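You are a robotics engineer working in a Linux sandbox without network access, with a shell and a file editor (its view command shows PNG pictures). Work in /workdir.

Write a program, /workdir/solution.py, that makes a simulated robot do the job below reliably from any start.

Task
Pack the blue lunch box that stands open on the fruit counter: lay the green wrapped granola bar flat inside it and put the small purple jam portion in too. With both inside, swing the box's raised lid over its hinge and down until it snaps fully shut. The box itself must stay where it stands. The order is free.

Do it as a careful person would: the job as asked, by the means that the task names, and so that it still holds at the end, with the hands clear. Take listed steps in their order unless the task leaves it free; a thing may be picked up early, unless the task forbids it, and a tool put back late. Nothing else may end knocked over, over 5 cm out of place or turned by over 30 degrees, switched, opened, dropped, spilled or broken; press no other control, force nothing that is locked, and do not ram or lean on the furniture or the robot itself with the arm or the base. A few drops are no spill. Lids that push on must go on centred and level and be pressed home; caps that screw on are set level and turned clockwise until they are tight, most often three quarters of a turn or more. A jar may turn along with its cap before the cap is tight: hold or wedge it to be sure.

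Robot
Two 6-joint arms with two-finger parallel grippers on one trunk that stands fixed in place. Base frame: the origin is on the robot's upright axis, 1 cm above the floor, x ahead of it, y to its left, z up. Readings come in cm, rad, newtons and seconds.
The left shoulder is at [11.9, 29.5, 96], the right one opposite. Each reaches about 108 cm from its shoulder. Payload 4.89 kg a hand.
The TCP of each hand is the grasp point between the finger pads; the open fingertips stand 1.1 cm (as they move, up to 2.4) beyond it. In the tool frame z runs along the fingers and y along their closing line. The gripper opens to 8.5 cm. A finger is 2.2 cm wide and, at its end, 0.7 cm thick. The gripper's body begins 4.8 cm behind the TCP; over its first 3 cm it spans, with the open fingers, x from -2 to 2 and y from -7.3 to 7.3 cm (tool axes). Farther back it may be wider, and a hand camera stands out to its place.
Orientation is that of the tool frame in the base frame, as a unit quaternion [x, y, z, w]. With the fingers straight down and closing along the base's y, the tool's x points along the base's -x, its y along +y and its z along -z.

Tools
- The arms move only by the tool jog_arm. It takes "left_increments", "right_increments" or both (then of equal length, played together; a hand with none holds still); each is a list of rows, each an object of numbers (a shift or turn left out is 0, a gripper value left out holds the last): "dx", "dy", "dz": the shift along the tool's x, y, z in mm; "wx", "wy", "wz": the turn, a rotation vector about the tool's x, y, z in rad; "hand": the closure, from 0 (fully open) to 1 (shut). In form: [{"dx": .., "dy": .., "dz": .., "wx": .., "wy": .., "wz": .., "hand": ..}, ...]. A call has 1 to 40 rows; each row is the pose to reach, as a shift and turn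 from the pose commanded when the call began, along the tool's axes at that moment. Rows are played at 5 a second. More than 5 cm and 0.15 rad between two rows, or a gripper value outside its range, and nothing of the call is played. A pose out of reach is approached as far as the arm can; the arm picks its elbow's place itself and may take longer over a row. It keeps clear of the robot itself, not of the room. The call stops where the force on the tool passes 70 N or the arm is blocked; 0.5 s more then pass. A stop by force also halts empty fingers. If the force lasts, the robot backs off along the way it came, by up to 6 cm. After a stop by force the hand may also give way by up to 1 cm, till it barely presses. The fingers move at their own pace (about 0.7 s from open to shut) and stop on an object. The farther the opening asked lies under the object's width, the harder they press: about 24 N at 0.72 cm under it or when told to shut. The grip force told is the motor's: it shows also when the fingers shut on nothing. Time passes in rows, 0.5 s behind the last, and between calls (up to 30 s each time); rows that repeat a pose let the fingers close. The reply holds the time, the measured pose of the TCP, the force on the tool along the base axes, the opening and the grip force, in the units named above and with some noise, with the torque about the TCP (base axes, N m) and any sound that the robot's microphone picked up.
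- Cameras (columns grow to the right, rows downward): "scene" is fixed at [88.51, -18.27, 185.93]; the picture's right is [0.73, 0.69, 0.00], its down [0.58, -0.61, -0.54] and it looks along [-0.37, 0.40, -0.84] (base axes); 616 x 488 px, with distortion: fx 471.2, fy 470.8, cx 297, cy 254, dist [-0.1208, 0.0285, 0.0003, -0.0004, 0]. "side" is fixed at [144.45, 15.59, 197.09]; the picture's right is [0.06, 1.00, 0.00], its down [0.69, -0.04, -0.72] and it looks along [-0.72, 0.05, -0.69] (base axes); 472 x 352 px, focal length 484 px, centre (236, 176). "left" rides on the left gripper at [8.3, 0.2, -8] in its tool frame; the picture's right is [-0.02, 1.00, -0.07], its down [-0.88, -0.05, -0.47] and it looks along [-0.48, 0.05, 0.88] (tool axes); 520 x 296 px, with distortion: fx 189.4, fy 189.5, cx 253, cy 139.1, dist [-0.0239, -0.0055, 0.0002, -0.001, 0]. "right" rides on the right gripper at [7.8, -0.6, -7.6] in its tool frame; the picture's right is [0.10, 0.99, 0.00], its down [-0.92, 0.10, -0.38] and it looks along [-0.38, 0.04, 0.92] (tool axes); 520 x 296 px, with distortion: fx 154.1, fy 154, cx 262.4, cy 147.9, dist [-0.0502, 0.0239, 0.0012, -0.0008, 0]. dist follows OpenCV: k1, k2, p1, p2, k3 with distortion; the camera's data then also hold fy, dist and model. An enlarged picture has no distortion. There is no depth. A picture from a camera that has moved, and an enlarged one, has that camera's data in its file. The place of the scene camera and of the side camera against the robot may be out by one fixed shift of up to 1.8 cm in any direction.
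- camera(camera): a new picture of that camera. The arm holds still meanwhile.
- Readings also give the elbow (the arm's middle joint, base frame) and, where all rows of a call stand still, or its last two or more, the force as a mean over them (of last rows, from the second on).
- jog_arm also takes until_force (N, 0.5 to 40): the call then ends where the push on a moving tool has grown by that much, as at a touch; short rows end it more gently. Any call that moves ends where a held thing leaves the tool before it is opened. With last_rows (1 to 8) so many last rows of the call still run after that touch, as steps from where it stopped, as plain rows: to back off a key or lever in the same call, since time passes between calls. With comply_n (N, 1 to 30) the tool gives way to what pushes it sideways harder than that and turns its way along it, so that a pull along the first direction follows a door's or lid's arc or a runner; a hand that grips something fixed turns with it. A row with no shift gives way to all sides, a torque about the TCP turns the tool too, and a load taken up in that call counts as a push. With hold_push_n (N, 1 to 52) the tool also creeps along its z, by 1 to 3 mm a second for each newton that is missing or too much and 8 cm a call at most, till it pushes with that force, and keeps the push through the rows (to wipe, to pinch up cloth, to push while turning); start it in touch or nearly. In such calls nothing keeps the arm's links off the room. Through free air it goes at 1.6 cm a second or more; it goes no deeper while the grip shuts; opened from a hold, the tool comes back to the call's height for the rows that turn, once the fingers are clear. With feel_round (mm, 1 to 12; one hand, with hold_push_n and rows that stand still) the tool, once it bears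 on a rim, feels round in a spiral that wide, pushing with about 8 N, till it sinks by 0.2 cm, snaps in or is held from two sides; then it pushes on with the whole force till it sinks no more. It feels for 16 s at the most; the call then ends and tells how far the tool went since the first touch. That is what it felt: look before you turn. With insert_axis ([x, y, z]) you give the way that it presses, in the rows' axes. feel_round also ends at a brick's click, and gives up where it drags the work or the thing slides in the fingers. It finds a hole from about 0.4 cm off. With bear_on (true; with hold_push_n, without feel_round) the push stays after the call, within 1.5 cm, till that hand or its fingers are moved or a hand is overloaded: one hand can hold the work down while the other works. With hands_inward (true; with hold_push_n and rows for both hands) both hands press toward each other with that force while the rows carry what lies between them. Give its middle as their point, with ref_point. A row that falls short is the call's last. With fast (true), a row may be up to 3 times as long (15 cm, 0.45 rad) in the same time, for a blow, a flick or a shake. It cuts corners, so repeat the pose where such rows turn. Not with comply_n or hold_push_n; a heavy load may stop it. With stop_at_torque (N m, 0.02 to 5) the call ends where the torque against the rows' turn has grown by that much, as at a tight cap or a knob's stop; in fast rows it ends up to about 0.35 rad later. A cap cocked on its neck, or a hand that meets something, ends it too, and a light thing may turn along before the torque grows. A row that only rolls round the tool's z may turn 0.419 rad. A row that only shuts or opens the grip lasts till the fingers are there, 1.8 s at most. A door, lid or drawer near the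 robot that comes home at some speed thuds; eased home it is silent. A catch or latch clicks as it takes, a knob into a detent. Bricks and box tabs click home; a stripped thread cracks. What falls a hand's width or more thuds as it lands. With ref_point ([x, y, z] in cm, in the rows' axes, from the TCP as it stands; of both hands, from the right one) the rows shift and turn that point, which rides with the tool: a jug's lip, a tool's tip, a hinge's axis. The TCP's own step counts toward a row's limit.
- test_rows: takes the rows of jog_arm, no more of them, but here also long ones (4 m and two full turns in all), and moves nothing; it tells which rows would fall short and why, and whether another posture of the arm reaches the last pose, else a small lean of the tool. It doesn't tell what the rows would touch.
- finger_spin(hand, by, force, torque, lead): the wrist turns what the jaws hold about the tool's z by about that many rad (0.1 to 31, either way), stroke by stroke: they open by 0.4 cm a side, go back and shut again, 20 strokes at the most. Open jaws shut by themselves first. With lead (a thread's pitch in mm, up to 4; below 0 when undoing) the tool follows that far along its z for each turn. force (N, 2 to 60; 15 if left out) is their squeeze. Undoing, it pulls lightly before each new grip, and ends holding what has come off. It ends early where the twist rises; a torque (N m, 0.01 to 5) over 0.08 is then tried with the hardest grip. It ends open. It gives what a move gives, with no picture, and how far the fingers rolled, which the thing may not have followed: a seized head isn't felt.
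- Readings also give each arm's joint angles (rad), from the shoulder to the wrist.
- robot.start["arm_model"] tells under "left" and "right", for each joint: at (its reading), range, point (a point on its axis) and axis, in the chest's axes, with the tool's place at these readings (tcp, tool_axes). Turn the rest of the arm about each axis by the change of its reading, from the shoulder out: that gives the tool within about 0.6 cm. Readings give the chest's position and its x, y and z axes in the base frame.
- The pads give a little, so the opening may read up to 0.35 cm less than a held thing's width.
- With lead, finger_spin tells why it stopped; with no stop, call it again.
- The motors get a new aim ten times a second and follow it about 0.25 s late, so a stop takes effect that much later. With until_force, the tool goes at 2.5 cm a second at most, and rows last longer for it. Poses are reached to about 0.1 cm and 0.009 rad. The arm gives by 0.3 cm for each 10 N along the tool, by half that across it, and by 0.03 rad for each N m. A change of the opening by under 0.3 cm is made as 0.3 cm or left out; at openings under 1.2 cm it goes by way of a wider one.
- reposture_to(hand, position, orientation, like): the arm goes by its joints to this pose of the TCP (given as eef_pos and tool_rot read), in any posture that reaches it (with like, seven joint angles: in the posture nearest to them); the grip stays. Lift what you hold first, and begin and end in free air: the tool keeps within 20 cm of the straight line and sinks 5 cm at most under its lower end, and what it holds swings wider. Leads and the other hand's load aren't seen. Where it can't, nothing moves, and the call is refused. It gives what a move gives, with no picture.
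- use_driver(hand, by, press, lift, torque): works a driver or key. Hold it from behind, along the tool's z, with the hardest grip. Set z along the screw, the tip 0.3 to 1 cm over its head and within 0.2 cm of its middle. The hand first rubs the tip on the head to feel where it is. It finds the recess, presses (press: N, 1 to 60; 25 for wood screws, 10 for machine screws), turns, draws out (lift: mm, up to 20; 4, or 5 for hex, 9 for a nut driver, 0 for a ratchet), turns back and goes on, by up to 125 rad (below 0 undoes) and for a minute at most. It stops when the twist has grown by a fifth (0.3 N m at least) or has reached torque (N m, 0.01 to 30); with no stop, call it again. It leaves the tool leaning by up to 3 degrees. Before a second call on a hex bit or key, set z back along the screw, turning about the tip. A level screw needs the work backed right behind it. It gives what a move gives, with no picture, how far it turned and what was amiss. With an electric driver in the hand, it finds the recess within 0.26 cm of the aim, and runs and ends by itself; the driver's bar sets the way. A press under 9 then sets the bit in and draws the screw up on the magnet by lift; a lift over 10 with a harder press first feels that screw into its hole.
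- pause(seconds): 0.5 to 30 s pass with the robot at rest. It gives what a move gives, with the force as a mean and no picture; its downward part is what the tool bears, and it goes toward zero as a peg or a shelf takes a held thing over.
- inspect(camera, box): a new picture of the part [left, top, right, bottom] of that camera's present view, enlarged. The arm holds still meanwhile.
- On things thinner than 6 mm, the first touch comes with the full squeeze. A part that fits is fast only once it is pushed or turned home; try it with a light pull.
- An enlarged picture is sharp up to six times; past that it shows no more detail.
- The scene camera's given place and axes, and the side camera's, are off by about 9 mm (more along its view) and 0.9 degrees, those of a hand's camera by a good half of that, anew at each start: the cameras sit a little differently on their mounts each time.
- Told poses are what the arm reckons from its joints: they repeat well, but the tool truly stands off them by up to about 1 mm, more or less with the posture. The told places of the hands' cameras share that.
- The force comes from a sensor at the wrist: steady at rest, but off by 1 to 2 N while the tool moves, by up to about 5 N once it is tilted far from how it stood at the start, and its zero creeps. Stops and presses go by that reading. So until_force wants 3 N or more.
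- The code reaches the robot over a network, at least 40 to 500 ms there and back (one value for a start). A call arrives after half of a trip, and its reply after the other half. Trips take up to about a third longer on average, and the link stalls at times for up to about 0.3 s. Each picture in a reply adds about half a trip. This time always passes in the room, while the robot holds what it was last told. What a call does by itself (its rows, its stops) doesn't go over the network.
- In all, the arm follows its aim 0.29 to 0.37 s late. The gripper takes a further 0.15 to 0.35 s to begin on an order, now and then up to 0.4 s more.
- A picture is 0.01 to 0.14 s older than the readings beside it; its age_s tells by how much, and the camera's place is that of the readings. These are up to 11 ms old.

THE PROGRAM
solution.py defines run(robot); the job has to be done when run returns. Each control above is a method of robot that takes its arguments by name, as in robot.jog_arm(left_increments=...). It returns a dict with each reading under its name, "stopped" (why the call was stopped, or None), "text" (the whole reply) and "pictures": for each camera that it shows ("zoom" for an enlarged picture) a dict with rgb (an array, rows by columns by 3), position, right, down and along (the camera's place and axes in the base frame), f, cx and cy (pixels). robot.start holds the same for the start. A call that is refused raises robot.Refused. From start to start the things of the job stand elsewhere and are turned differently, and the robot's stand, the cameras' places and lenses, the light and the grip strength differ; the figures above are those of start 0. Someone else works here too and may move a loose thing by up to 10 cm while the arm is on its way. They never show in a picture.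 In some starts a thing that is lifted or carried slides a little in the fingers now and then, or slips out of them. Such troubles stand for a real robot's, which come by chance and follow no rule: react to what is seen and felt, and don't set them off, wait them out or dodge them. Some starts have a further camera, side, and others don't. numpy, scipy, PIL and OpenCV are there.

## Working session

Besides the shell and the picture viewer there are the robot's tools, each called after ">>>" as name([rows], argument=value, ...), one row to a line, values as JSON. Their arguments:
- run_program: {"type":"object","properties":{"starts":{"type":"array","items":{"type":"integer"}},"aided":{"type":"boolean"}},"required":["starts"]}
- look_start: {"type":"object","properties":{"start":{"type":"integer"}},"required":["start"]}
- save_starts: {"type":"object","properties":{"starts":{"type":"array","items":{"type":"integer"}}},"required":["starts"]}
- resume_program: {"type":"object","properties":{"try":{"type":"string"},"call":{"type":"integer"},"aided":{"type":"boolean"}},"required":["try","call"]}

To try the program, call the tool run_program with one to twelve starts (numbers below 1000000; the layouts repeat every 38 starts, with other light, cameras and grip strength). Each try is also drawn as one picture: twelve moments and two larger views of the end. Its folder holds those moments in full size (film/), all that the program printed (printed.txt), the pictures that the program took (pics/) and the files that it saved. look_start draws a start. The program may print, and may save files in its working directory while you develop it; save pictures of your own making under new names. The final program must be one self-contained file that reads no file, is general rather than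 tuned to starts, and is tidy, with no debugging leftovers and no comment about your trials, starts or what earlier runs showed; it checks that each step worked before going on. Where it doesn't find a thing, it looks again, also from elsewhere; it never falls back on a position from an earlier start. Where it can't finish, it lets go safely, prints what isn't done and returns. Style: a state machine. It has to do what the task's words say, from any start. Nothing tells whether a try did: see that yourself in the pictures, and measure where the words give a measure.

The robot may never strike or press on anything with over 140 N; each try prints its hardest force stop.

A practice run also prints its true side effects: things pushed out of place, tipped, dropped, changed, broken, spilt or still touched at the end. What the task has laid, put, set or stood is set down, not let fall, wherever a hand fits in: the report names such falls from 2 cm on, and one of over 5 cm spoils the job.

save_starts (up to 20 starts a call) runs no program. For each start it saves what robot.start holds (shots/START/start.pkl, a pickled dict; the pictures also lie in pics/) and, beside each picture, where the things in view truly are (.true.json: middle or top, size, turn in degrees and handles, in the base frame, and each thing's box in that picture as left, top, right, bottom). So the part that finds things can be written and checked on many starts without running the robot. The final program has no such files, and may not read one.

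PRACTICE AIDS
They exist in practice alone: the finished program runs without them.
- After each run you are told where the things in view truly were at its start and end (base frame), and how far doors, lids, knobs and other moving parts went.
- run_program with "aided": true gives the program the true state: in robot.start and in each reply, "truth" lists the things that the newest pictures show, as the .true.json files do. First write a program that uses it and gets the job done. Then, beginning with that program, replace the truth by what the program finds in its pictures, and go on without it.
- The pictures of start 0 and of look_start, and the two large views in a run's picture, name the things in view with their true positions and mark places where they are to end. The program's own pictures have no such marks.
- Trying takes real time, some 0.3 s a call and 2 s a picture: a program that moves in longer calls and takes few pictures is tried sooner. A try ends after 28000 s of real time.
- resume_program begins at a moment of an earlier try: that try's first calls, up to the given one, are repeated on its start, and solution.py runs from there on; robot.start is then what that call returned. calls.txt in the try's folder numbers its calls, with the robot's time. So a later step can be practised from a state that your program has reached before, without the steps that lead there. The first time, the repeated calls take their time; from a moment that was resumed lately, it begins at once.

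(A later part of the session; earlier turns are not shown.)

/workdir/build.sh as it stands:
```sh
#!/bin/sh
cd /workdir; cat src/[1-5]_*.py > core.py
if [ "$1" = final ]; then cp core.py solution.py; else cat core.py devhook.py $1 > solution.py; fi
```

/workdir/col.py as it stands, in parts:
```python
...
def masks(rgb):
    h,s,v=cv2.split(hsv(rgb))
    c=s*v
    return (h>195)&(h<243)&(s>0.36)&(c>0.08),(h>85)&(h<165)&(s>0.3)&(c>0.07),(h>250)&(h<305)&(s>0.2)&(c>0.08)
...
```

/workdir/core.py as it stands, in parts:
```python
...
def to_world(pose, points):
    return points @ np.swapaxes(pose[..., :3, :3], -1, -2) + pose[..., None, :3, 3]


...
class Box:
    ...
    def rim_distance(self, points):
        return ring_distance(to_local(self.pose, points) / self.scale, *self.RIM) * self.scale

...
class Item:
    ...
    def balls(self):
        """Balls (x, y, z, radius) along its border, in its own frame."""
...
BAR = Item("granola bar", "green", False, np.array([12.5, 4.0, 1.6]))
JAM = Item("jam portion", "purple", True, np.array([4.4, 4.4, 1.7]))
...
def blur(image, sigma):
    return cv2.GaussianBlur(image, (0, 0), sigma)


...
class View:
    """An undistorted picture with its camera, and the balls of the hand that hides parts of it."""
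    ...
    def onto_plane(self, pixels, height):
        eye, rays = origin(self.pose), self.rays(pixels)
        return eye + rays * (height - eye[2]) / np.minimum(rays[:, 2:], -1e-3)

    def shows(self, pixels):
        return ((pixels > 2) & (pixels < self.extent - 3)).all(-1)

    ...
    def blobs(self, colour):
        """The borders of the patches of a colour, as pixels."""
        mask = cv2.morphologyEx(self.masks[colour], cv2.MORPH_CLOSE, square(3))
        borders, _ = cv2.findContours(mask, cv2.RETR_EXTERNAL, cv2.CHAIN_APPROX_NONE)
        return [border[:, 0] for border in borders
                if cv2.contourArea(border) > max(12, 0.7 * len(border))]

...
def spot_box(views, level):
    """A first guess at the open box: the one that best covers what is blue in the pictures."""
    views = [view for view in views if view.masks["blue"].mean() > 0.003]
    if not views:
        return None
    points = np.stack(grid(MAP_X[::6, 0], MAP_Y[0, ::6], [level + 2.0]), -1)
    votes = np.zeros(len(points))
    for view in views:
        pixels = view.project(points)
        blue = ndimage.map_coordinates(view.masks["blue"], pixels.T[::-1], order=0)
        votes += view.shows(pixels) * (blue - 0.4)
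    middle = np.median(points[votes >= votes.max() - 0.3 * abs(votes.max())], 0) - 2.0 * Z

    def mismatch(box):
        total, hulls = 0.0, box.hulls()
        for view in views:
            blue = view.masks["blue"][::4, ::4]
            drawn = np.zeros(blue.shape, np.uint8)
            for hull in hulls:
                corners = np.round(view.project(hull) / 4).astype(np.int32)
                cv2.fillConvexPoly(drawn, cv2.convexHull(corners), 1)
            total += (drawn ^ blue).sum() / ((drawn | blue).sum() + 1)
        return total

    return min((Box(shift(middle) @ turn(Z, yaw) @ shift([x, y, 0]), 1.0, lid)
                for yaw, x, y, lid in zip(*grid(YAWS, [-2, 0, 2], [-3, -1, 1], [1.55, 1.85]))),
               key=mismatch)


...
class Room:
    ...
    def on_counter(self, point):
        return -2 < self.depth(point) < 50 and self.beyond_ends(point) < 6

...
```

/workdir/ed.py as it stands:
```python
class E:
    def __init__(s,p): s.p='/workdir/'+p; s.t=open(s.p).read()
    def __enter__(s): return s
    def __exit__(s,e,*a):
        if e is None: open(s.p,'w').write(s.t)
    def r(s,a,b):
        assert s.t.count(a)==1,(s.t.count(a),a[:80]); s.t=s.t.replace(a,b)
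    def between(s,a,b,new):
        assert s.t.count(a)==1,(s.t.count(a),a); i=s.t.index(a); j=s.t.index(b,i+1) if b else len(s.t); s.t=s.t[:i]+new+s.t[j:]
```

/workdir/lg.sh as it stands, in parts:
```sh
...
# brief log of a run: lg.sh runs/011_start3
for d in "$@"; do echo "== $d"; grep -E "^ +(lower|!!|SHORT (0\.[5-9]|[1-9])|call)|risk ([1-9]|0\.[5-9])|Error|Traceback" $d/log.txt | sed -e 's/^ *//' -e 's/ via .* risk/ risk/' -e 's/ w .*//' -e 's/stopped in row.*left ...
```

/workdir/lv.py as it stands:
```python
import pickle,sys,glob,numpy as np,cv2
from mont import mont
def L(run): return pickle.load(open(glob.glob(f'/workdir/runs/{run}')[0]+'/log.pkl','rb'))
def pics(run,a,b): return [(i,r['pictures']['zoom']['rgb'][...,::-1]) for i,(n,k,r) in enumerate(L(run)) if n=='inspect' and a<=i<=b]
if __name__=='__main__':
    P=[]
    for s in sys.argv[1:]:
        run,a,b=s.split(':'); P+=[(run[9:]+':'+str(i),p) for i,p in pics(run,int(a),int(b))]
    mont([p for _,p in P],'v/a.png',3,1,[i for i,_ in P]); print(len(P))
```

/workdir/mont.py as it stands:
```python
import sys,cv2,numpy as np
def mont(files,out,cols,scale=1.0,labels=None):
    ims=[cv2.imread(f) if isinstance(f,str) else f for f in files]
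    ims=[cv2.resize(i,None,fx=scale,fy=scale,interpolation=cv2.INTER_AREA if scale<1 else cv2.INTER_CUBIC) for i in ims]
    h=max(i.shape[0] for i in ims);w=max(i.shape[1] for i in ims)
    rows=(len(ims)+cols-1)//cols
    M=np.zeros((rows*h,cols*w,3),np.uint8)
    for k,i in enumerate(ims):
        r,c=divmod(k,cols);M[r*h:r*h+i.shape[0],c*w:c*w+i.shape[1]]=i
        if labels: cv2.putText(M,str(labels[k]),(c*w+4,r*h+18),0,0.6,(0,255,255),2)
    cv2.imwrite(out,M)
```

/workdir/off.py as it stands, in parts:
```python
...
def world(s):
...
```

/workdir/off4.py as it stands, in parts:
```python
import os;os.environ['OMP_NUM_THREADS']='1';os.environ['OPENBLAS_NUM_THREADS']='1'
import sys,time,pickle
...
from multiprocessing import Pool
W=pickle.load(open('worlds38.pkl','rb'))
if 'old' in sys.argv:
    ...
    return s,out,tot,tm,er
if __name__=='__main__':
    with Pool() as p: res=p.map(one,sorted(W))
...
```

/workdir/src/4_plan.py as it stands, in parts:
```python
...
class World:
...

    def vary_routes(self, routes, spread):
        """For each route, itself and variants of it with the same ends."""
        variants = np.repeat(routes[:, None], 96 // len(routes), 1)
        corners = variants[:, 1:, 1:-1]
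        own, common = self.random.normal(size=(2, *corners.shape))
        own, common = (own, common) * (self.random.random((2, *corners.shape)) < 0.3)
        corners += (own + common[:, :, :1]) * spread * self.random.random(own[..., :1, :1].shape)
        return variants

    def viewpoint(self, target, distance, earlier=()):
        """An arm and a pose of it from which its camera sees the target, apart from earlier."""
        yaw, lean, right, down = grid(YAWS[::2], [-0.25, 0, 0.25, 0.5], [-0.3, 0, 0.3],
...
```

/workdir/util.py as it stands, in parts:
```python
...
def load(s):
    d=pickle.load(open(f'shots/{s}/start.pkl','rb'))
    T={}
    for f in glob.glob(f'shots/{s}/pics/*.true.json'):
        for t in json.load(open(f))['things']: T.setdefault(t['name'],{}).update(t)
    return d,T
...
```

View /workdir/v/b.png

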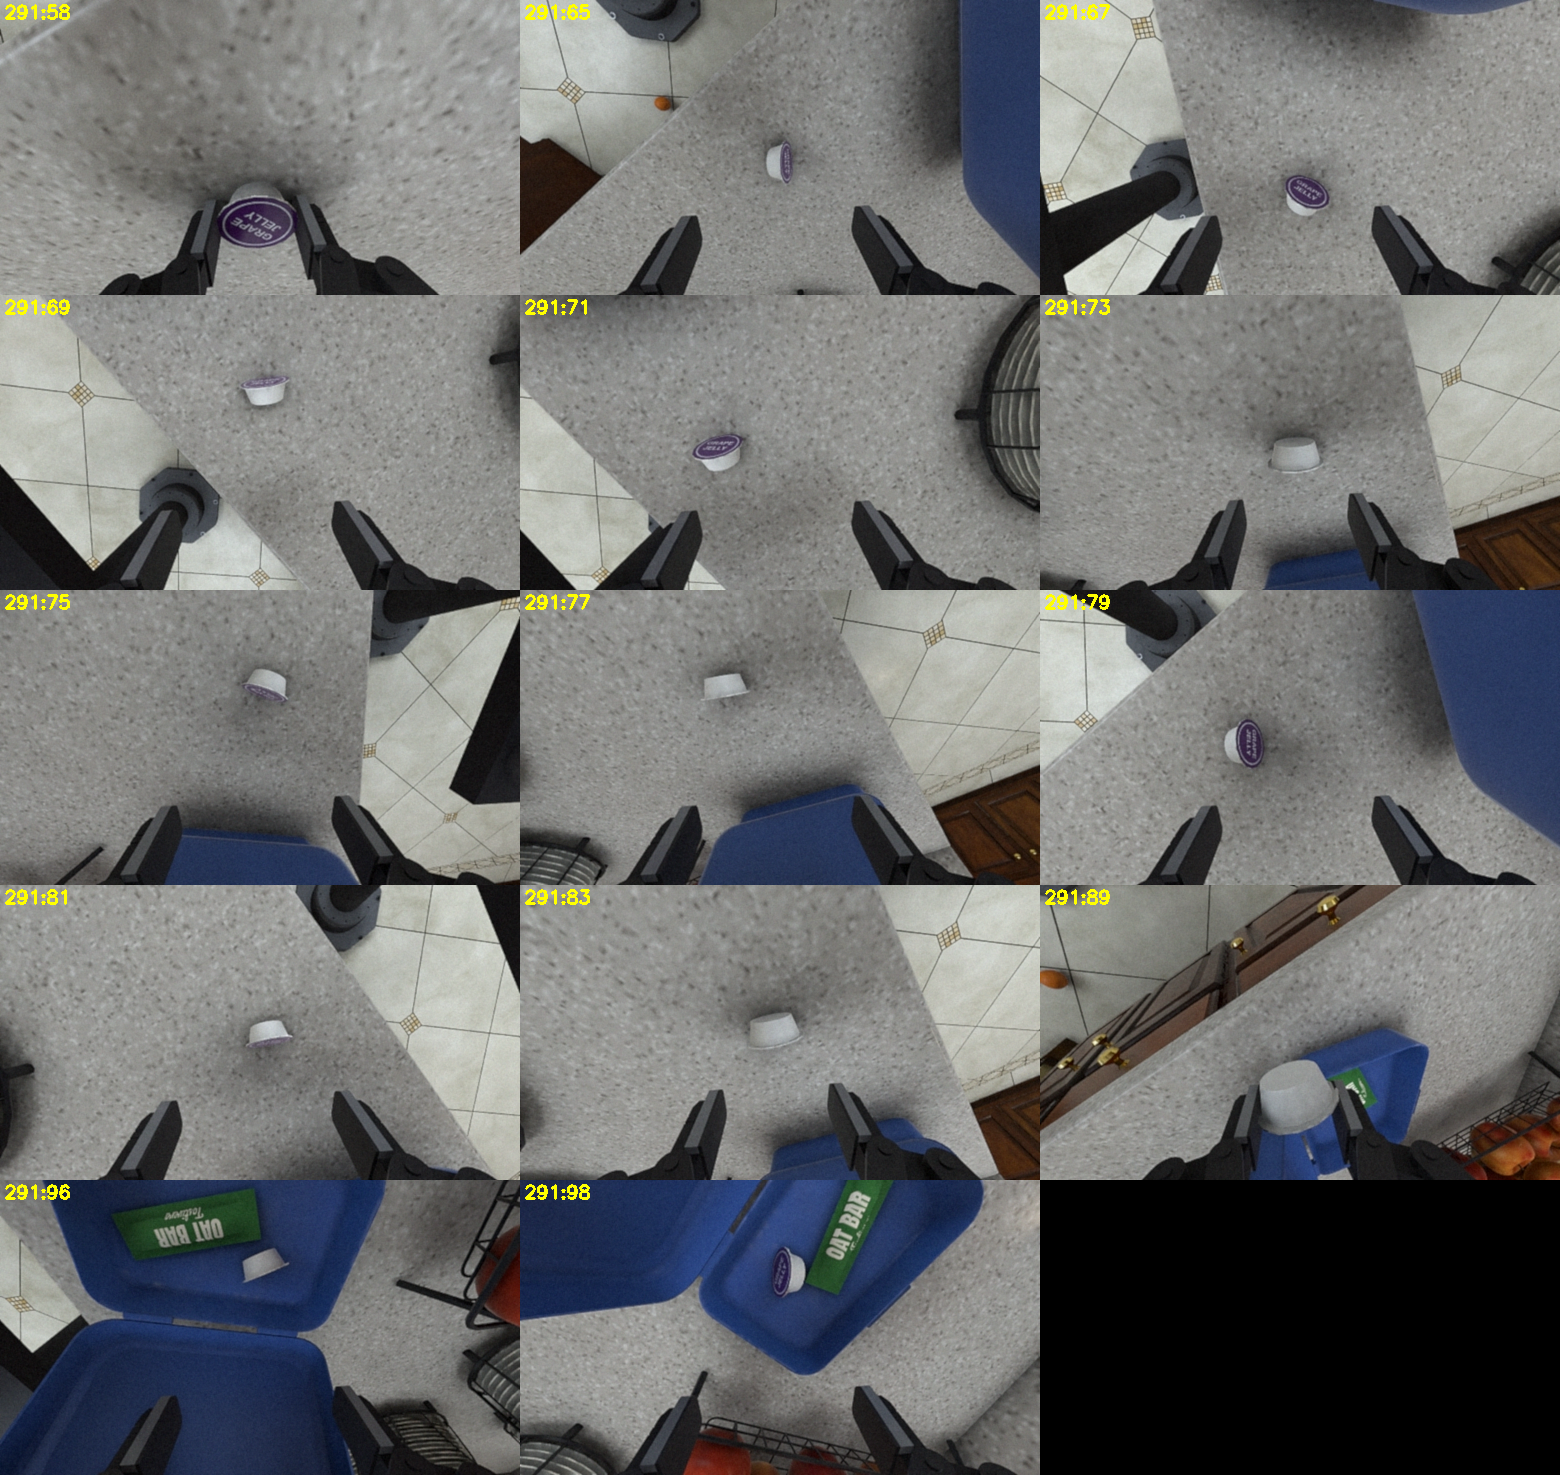

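View /workdir/v/a.png

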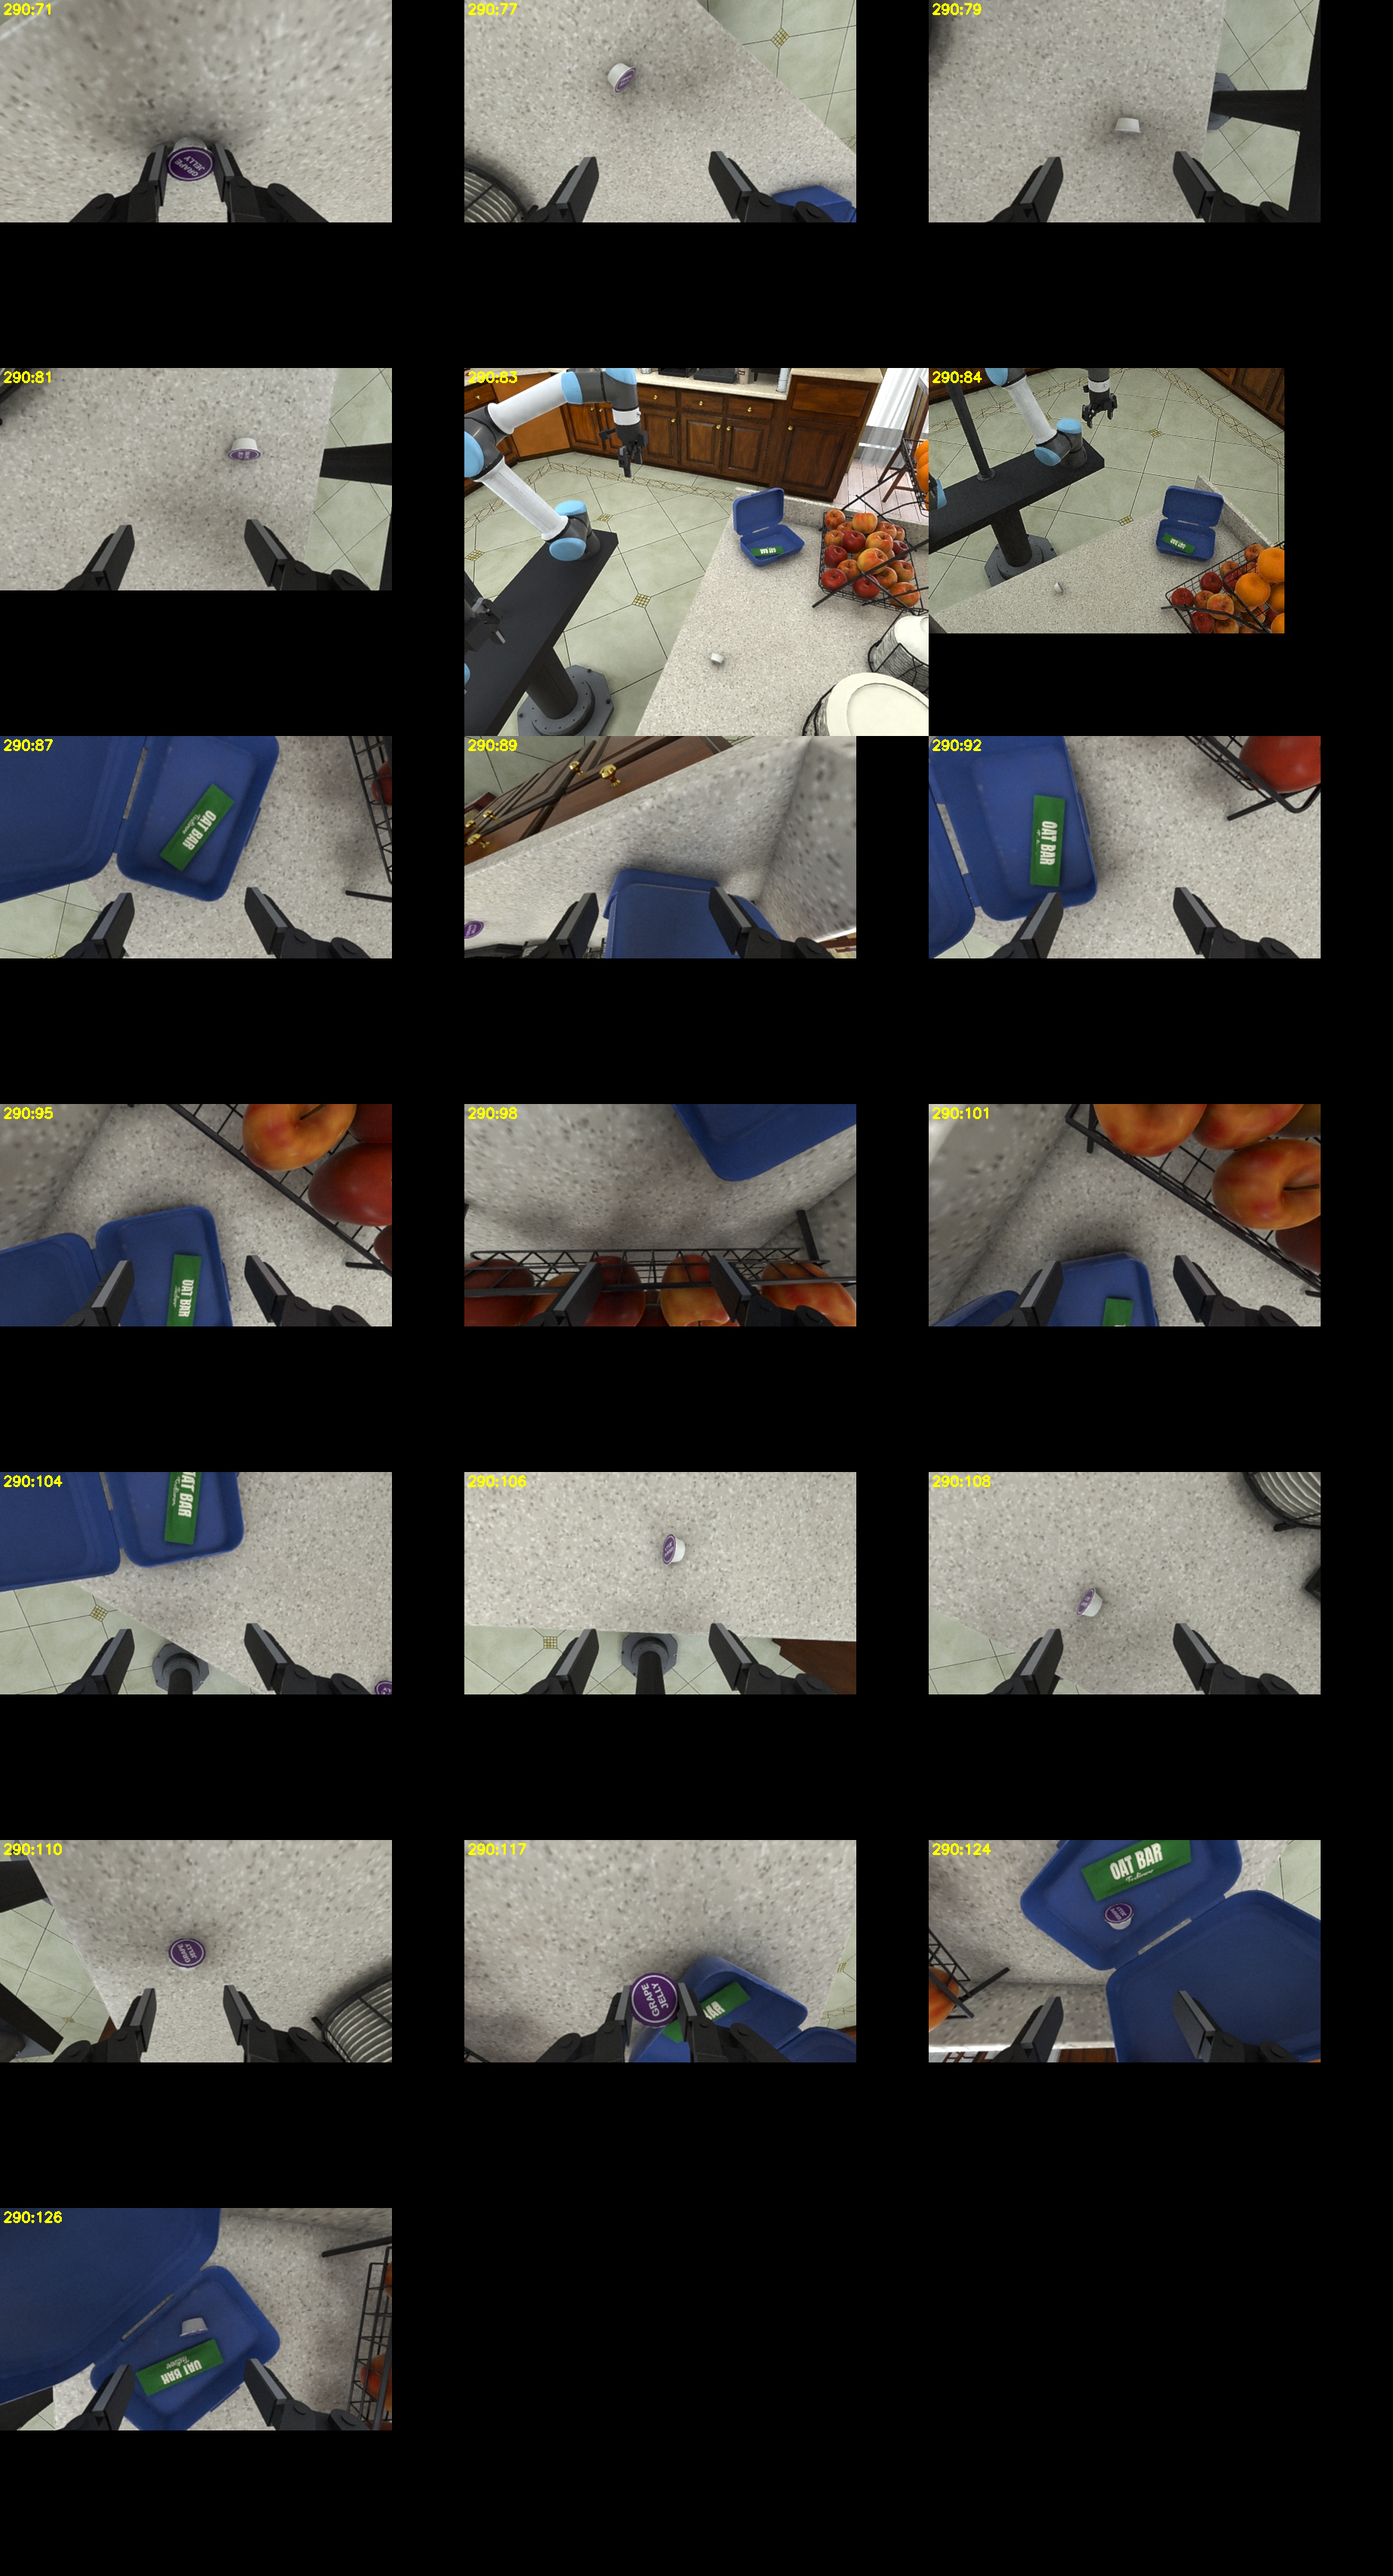

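```bash
cd /workdir; cat > tmp4.py <<'E'
from core import *
from lv import L
l=L('022_start290');T=[]
for i,(cx,cy) in ((77,(210,103)),(81,(325,110)),(108,(215,173)),(106,(277,150))):
    v=View(l[i][2]['pictures']['zoom']); m=v.masks['purple']
    im=blur(v.rgb,.7);hi,lo=im.max(-1),im.min(-1);wh=np.median(im[(lo>.6*hi)&(hi>np.median(hi))&(hi<250)],0)
    h,s,val=cv2.split(cv2.cvtColor(im/wh,cv2.COLOR_RGB2HSV)); sl=np.s_[cy-30:cy+30,cx-30:cx+30]
    k=(h[sl]>240)&(h[sl]<330)&(s[sl]>.08)
    print(i,m.sum(),[(len(b),cv2.contourArea(b)) for b in v.blobs('purple')],np.percentile(h[sl][k],[10,50,90]).round(),np.percentile(s[sl][k],[10,50,90]).round(2))
    for b in v.blobs('purple'): print('  ',cv2.minAreaRect(v.onto_plane(b,95.5)[:,:2].astype(np.float32)))
    T.append(cv2.resize(np.r_[v.rgb[sl][...,::-1],np.repeat(m[sl][...,None]*255,3,-1)].astype(np.uint8),None,fx=3,fy=3,interpolation=0))
s=L('022_start291')[0][2]['pictures']
T.append(np.concatenate([cv2.resize(s[k]['rgb'][...,::-1],(316,180)) for k in('left','right')]))
cv2.imwrite('v/a.png',np.concatenate(T,1))
E
python3 tmp4.py
```

```text
77 345 [(69, 309.5)] [266. 273. 279.] [0.11 0.2  0.27]
   ((74.16803741455078, -3.3969383239746094), (1.0638586282730103, 3.785677671432495), 73.25733947753906)
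81 445 [(87, 402.5)] [264. 271. 276.] [0.12 0.21 0.33]
   ((73.95623016357422, -3.360060691833496), (1.2533254623413086, 4.099547863006592), 89.8382568359375)
108 281 [(69, 258.5)] [262. 271. 275.] [0.11 0.18 0.27]
   ((73.55843353271484, -3.0912206172943115), (0.991625189781189, 3.7802157402038574), 85.2846908569336)
106 469 [(81, 427.5)] [266. 269. 271.] [0.09 0.13 0.21]
   ((73.89865112304688, -3.0684361457824707), (1.5413668155670166, 3.8266358375549316), 83.48097229003906)
```

View /workdir/v/a.png

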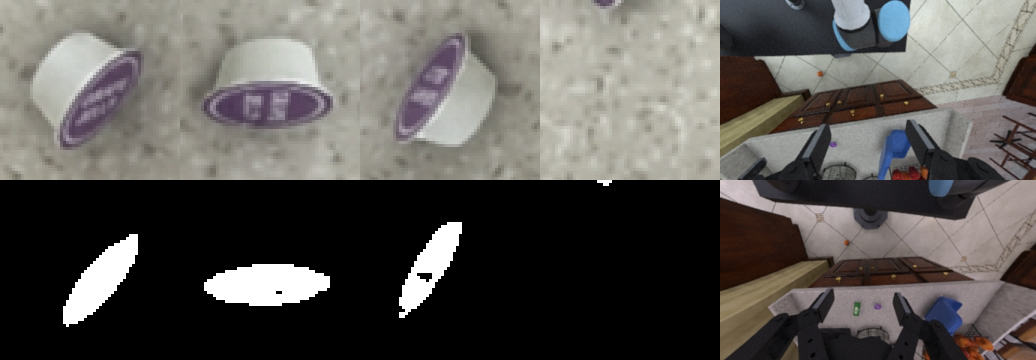

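```bash
cd /workdir; cat > tmp5.py <<'E'
import os;os.environ['OMP_NUM_THREADS']='1'
import pickle,glob
from core import *
from multiprocessing import Pool
W=pickle.load(open('worlds38.pkl','rb'))
def one(d):
    s=int(d.split('start')[1].split('/')[0])%38
    if s not in W: return []
    room=W[s].room;out=[]
    for i,(n,k,r) in enumerate(pickle.load(open(d,'rb'))):
        if n!='inspect': continue
        v=View(r['pictures']['zoom'])
        for it in (BAR,JAM):
          for b in v.blobs(it.colour):
            m,sd,_=cv2.minAreaRect(v.onto_plane(b,room.level+1.4)[:,:2].astype(np.float32));ra=np.sort(sd)[::-1]/it.size[:2]
            if room.on_counter(np.r_[m,0]) and .3<ra[0]<1.5 and .12<ra[1]<=.35:
                c=b.mean(0).astype(int);im=cv2.copyMakeBorder(v.rgb,30,30,30,30,0)[c[1]:c[1]+60,c[0]:c[0]+60]
                out.append((it.name[0],ra,bool(v.shows(b).all()),im.astype(np.uint8)))
    return out
if __name__=='__main__':
    with Pool() as p: R=sum(p.map(one,sorted(glob.glob('runs/01[5-9]*/log.pkl')+glob.glob('runs/02*/log.pkl'))),[])
    R=[r for r in R if r[0]=='j']; R.sort(key=lambda r:-r[1][0]); print(len(R),[(round(r[1][0],2),round(r[1][1],2)) .__repr__().replace('np.float64','') for r in R][:60:4])
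    T=[r[3] for r in R][:80]; T+=[T[0]*0]*(-len(T)%20)
    cv2.imwrite('v/a.png',np.concatenate([np.concatenate(T[i:i+20],1) for i in range(0,len(T),20)])[...,::-1])
E
time python3 tmp5.py
```

```text
19 ['((1.13), (0.26))', '((0.84), (0.17))', '((0.81), (0.15))', '((0.66), (0.26))', '((0.58), (0.12))']
real	0m18.682s
user	0m31.743s
sys	0m2.192s
```

View /workdir/v/a.png

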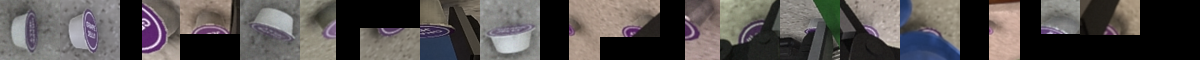

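```bash
cd /workdir; python3 - <<'X'
from ed import E
with E('src/2_vision.py') as e:
    e.r('0.35 < ratios[1] < 1.9','0.15 < ratios[1] < 1.9')
with E('src/5_machine.py') as e:
    e.r('''            ends = to_world(tools @ arm.load.pose, arm.load.balls()[:, :3])
            clear = np.cumprod(self.world.box.rim_distance(ends).min(-1) > 2.5)
            tools = tools[:max(clear.sum(), 1)]
''','''            tools = self.world.up_to_box(arm.load, tools)
''')
with E('src/4_plan.py') as e:
    e.r('''    def viewpoint(self''','''    def up_to_box(self, load, tools):
        """The first part of a route, till the load comes near the box or climbs to clear it."""
        border = to_world(tools @ load.pose, load.balls()[:, :3])
        low = border[..., 2].min(-1) < self.box.floor + self.box.entry_height + 2.5
        clear = self.box.rim_distance(border).min(-1) > 2.5
        return tools[:max(np.cumprod(low & clear).sum(), 1)]

    def viewpoint(self''')
X
./build.sh; awk 'length>100{print FILENAME": "FNR}' core.py
for f in $(grep -l "left the tool" runs/*/log.txt); do echo -n "$f: " | cut -c6-18 | tr '\n' ' '; awk '/^[A-Z]/{printf "%s ", substr($1,1,3)} /left the tool/{printf "*** "}' $f | sed 's/CHO //g'; echo; done
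```

```text
011_start3/lo SUR APP GRI *** LOC APP GRI CAR *** LOC APP GRI CAR *** LOC APP GRI CAR SET LOC APP GRI CAR SET LOC SWI CHE PRE 
012_start3/lo SUR APP GRI CAR SET LOC APP GRI CAR *** LOC APP GRI CAR SET LOC SWI CHE PRE 
013_start10/l SUR APP GRI CAR SET LOC APP GRI CAR SET *** LOC APP GRI CAR LOC 
013_start5/lo SUR APP GRI CAR *** LOC APP GRI LOC APP GRI CAR SET LOC APP GRI CAR SET LOC APP GRI CAR LOC 
013_start7/lo SUR APP GRI CAR *** LOC APP LOC APP GRI CAR SET LOC APP GRI CAR LOC 
015_start30/l SUR APP DRA LOC APP GRI CAR *** LOC APP GRI CAR SET LOC APP DRA LOC APP GRI CAR SET LOC APP GRI CAR SET LOC APP LOC APP GRI CAR SET *** LOC SWI CHE PRE 
016_start34/l SUR APP GRI *** LOC APP GRI CAR *** LOC APP GRI CAR SET LOC APP GRI CAR *** LOC APP GRI CAR SET LOC SWI CHE PRE 
017_start128/ SUR APP GRI CAR SET LOC APP GRI LOC APP GRI CAR *** LOC APP GRI CAR SET CAR SET CAR SET CAR SET CAR SET CAR SET CAR SET CAR SET CAR SET CAR SET CAR SET CAR SET CAR SET 
017_start137/ SUR APP LOC APP GRI CAR SET LOC APP GRI *** LOC APP GRI CAR SET LOC APP GRI CAR SET LOC SWI CHE PRE 
018_start130/ SUR APP GRI CAR *** LOC APP GRI CAR SET LOC APP GRI CAR SET LOC SWI CHE PRE 
018_start147/ SUR APP GRI LOC APP GRI CAR *** LOC APP GRI CAR SET LOC APP GRI CAR SET LOC SWI CHE PRE 
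019_start15/l SUR APP GRI CAR LOC APP GRI CAR *** LOC APP GRI CAR SET LOC APP GRI CAR *** LOC APP GRI CAR SET LOC APP GRI LOC APP GRI CAR SET *** LOC APP LOC APP GRI CAR LOC APP GRI CAR LOC APP LOC APP LOC APP LOC LOC 
019_start27/l SUR APP GRI CAR LOC APP GRI CAR LOC APP GRI CAR SET LOC APP GRI CAR LOC APP LOC APP GRI *** LOC APP GRI CAR LOC APP DRA 
022_start290/ SUR APP GRI CAR *** LOC APP GRI CAR SET LOC APP GRI CAR *** LOC APP GRI CAR SET LOC SWI CHE PRE 
022_start291/ SUR APP GRI CAR SET LOC APP GRI CAR *** LOC APP LOC APP GRI CAR SET LOC SWI CHE PRE 
```

```bash
cd /workdir; tail -1 runs/015_start30/calls.txt; grep -B4 "left the tool" runs/015_start30/log.txt | tail -5 | cut -c1-140; printf 'def run(robot):\n    pass\n' > solution.py
```

```text
178 427.9 s jog_arm
   fit 1 jam [ 78.52   2.79 100.05] yaw -75.0 tilt 0.0 size [4.13 4.13] share 0.00 | true [78.5, 2.8, 99.9] 52.0 [4.1, 4.1] 180
   fit 1 box [77.21 16.98 94.04] yaw 66.3 k 0.975 lid 105.0 share 0.71 | true [77.2, 17.0, 94.3] 66.0 [17.6, 10.6] 0
SET_DOWN t=352 call 152 cpu 36
   route left [ 73.7  15.5 101.7] lean 12 roll -168 via [ 79.   8. 101.] [ 77.  11. 100.] top 4.8 risk 0.00
   call 153 ['stopped in row 14 (left hand): the held thing left the tool; the commanded pose is now the measured one']
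```

>>> resume_program(try="015_start30", call=178)

```text
start 30: the program ran to its end; ended at 428 s after 0 calls; force stops 0; side effects: granola bar was let fall 4 cm into its place; picture: runs/023_start30/film.png
truly, at the start (base frame, cm): granola bar middle [97.4, 5.2, 94.7], turned -51.0 degrees; lunch box top [77.2, 17.0, 94.3], turned 66.0 degrees; jam portion middle [88.9, -20.2, 94.7], turned -97.0 degrees; lunch box lid middle [67.3, 21.4, 104.5], turned to 105.0 degrees (shut 0.0, open 105.0)
truly, at the end (base frame, cm): granola bar middle [78.2, 15.1, 95.0], turned -110.0 degrees; lunch box top [77.2, 17.0, 94.3], turned 66.0 degrees; jam portion middle [78.2, 8.2, 97.2], turned 49.0 degrees; lunch box lid middle [77.4, 16.9, 100.3], turned to -0.0 degrees (shut 0.0, open 105.0)
truly, parts that move: lunch box lid turns from 0 (shut) to 105 (open) degrees: 105 at the start, -0 to 105 on the way, -0 at the end; bowl drawer slides from 0 (shut) to 360 (open) mm: 0 at the start, 0 to 0 on the way, 0 at the end; fruit drawer slides from 0 (shut) to 360 (open) mm: 0 at the start, 0 to 0 on the way, 0 at the end; spoon lever slides from 0 (shut) to 18 (open) mm: -0 at the start, -0 to -0 on the way, -0 at the end
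```

```bash
cd /workdir; ./build.sh; sed -n '/^def _tamper/,$p' runs/015_start30/solution.py; grep -v -E "route|box \[" runs/015_start30/log.txt | awk '/^SET_DOWN/{n++} n==2' | head -14 | cut -c1-170;  grep -v -E "route|box \[" runs/015_start30/log.txt | awk '/^SET_DOWN/{n++} n==1' | tail -9 | cut -c1-170
```

```text
def _tamper(p,spy):
    rng=np.random.default_rng(int(abs(sum(spy.start['left_eef_pos'])*100))+SEED); done=set(); mv=Packer.move
    def move(self,arm,tools,step=4.0,opening=None,until_force=None):
        if arm.load and arm.load.name not in done and arm.load.name in WHICH:
            path=arm.to_tools(resample(arm.to_coords(np.array([arm.tool,*tools]))[None],300)[0])
            d=self.world.box.rim_distance(origin(path@arm.load.pose))
            want=rng.uniform(-1.8,1.5) if arm.load.is_round else rng.uniform(-3.5,3)
            if d.min()<want:
                done.add(arm.load.name); i=int(np.argmax(d<want)); w=arm.opening
                arm.follow(path[:i+1:5],step); arm.set_opening(w+1.6)
                v=spy.inspect(camera=arm.name,box=[0,0,*arm.lens['rgb'].shape[1::-1]]); t=spy.T[arm.load.name]
                _P('   !! DROP',arm.load.name[:3],'at %.1f ->'%want,to_local(self.world.box.pose,np.array(t['centre'])).round(1),'tilt',t.get('tilt')); return
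        return mv(self,arm,tools,step,opening,until_force)
    Packer.move=move
SEED=1; WHICH=(BAR.name,JAM.name)
_t0=_tamper
def _tamper(p,spy):
    _t0(p,spy); pt=World.plan_transfer; done=set()
    def plan(w,item,r):
        k=(item.name,bool(w.box.rim_distance(origin(item.pose))<0))
        if k not in done:
            done.add(k); return None,None
        return pt(w,item,r)
    World.plan_transfer=plan
    pd=World.plan_drag
    def drag(w,item):
        r=pd(w,item); _P('   !! drag from',origin(item.pose).round(1),'way',r[2].round(1)); return r
    World.plan_drag=drag
SET_DOWN t=246 call 102 cpu 29
   !! over 4.30 rim 3.79
   lower -0.0 w 3.88 sq 17.6
   open 4.89 -> 4.92 0.1
LOCATE t=259 call 108 cpu 29
   fit 2 jam [79.47 -7.03 94.75] yaw 17.7 tilt 0.3 size [4.17 4.17] share 1.00 | true [79.4, -7.0, 94.7] -82.0 [4.1, 4.1] 0
   fit 2 jam [79.47 -7.03 94.75] yaw 130.7 tilt 0.3 size [4.17 4.17] share 1.00 | true [79.4, -7.0, 94.7] -82.0 [4.1, 4.1] 0
   fit 2 jam [79.45 -6.98 94.8 ] yaw 131.2 tilt 4.8 size [4.16 4.16] share 1.00 | true [79.4, -7.0, 94.7] -82.0 [4.1, 4.1] 0
   fit 2 jam [79.5  -7.08 94.83] yaw 130.7 tilt 5.5 size [4.16 4.16] share 1.00 | true [79.4, -7.0, 94.7] -82.0 [4.1, 4.1] 0
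   fit 2 jam [79.38 -6.9  95.08] yaw 133.1 tilt 20.5 size [4.14 4.14] share 0.91 | true [79.4, -7.0, 94.7] -82.0 [4.1, 4.1] 0
   fit 2 jam [79.55 -7.15 95.12] yaw 130.7 tilt 19.1 size [4.15 4.15] share 0.94 | true [79.4, -7.0, 94.7] -82.0 [4.1, 4.1] 0
   fit 2 jam [79.65 -6.84 95.07] yaw 135.5 tilt 25.4 size [4.21 4.21] share 1.00 | true [79.4, -7.0, 94.7] -82.0 [4.1, 4.1] 0
   fit 2 jam [79.27 -7.19 95.01] yaw 130.4 tilt 26.7 size [4.2 4.2] share 0.97 | true [79.4, -7.0, 94.7] -82.0 [4.1, 4.1] 0
CHOOSE t=267 call 113 cpu 30
CHOOSE t=219 call 91 cpu 28
APPROACH t=219 call 91 cpu 28
   fit 1 jam [ 90.96 -20.21  94.89] yaw 21.7 tilt 0.0 size [4.09 4.09] share 1.00 | true [90.9, -20.2, 94.7] -97.0 [4.1, 4.1] 0
GRIP t=226 call 93 cpu 29
   lower -0.58 w 5.64 sq 0.3
   open 3.34 -> 3.88 17.7
   fit 1 jam [ 91.04 -20.19  94.85] yaw 0.0 tilt 0.9 size [4.09 4.09] share 1.00 | true [90.9, -20.1, 94.7] -97.0 [4.1, 4.1] 0
CARRY t=241 call 99 cpu 29
   fit 1 jam [79.49 -7.01 99.62] yaw 14.6 tilt 1.1 size [4.09 4.09] share 1.00 | true [79.4, -7.0, 99.5] -83.0 [4.1, 4.1] 0
```

```bash
cd /workdir; grep -v -E "box \[" runs/015_start30/log.txt | awk '/DROP gra/{n=1} n==1{ if(/fit/){c++; if(c>1) next} else c=0; print} /^SET_DOWN/{k=1} k&&/^CHOOSE/{exit}' | sed 's/ via .* top/ top/; s/ via .* risk/ risk/' | cut -c1-160; grep DROP runs/015_start30/log.txt
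```

```text
   !! DROP gra at -0.8 -> [-1.3 -1.8  1. ] tilt 180
   open 4.57 -> 4.6 0.0
LOCATE t=172 call 73 cpu 25
   route left [ 79.1  20.6 106.4] lean 14 roll -123 risk 0.00
   route left [ 79.5  22.  106.9] lean 0 roll -35 risk 0.00
   fit 2 gra [81.82 14.07 95.38] yaw 69.8 tilt 0.8 size [11.77  3.77] share 0.40 | true [78.3, 15.1, 95.0] -110.0 [11.8, 3.8] 180
CHOOSE t=180 call 77 cpu 26
   !! DROP gra at -0.8 -> [-1.3 -1.8  1. ] tilt 180
   !! DROP jam at 0.1 -> [-12.6  -6.8   0.7] tilt 180
```

```bash
cd /workdir; awk '/call 153/{n=1} n&&/jam/' runs/015_start30/log.txt | cut -c1-150 | sed -n '1p;$p'
```

```text
   fit 2 jam [78.88  8.06 95.29] yaw 12.2 tilt 0.0 size [4.13 4.13] share 0.00 | true [78.2, 8.2, 97.2] 56.0 [4.1, 4.1] 102
   fit 2 jam [78.88  8.06 95.29] yaw 12.2 tilt 0.0 size [4.13 4.13] share 0.00 | true [78.2, 8.2, 97.2] 56.0 [4.1, 4.1] 102
```

```bash
cd /workdir; python3 - <<'X'
from ed import E
with E('src/4_plan.py') as e:
    e.between('    def vary_routes(self','    def up_to_box(self','''    def vary_routes(self, routes, spread):
        """For each route, itself and variants with its corners moved singly or all together."""
        variants = np.repeat(routes[:, None], 96 // len(routes), 1)
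        corners = variants[:, 1:, 1:-1]
        shape = (2, *corners.shape)
        singly, together = self.random.normal(size=shape) * (self.random.random(shape) < 0.3)
        boldness = self.random.random((*corners.shape[:2], 1, 1))
        corners += (singly + together[:, :, :1]) * spread * boldness
        return variants

''')
X
./build.sh final; awk 'length>100{print FILENAME": "FNR}' solution.py; python3 -c "import solution"; grep -c "" solution.py; tail -4 solution.py; grep -n "#" solution.py | grep -v -- "----" | cut -c1-130
```

```text
1708


def run(robot):
    Packer(robot).run()
24:OPEN = 8.5           # the gripper's full opening
25:FINGER_HALF = 1.1    # half the width of a finger
26:LINK_RADIUS = 4.4    # half the thickness of wrist and forearm
27:HOVER = 5.6          # height from which the empty hand goes straight down on a thing
28:GRIP_PLAY = 1.5      # how much wider than a thing the fingers come down around it
29:RELEASE_PLAY = 0.8   # the same where there is little room, as in the box
30:TOUCH = 3.5          # the force that counts as a touch
31:IMPOSSIBLE = 1e3     # the cost of a pose that the arm can't take
262:# Lowest hue, highest hue (degrees) and lowest saturation, after white balance.
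687:        self.load = None  # the held item, with its pose in the tool's frame
743:        points += [knuckle - 3.8 * ahead, end + 3.8 * unit(end - knuckle)]  # the joints' caps
789:            self._jog(np.eye(4)[None])  # a fast move has to settle before the pose is read
943:            return (heights < np.where(inward > 0.5, 5.8, 3.8)).all()  # under the lid's dome
1236:# Where the hands look from at first: x, y, height over the shoulders, yaw and lean (degrees).
1242:# How far a fit may change a thing; see varied() of Box and Item.
1276:        self.seat = None      # the held item's pose in the hand, as the camera last saw it
1277:        self.doubted = None   # where the item should have shown between the fingers, but didn't
1302:    # States
1484:    # Looking
1566:    # Moving
1621:        if self.item.on_its_side:  # its model is upright, so it has to hang lower
1669:    # Trouble and the end
```

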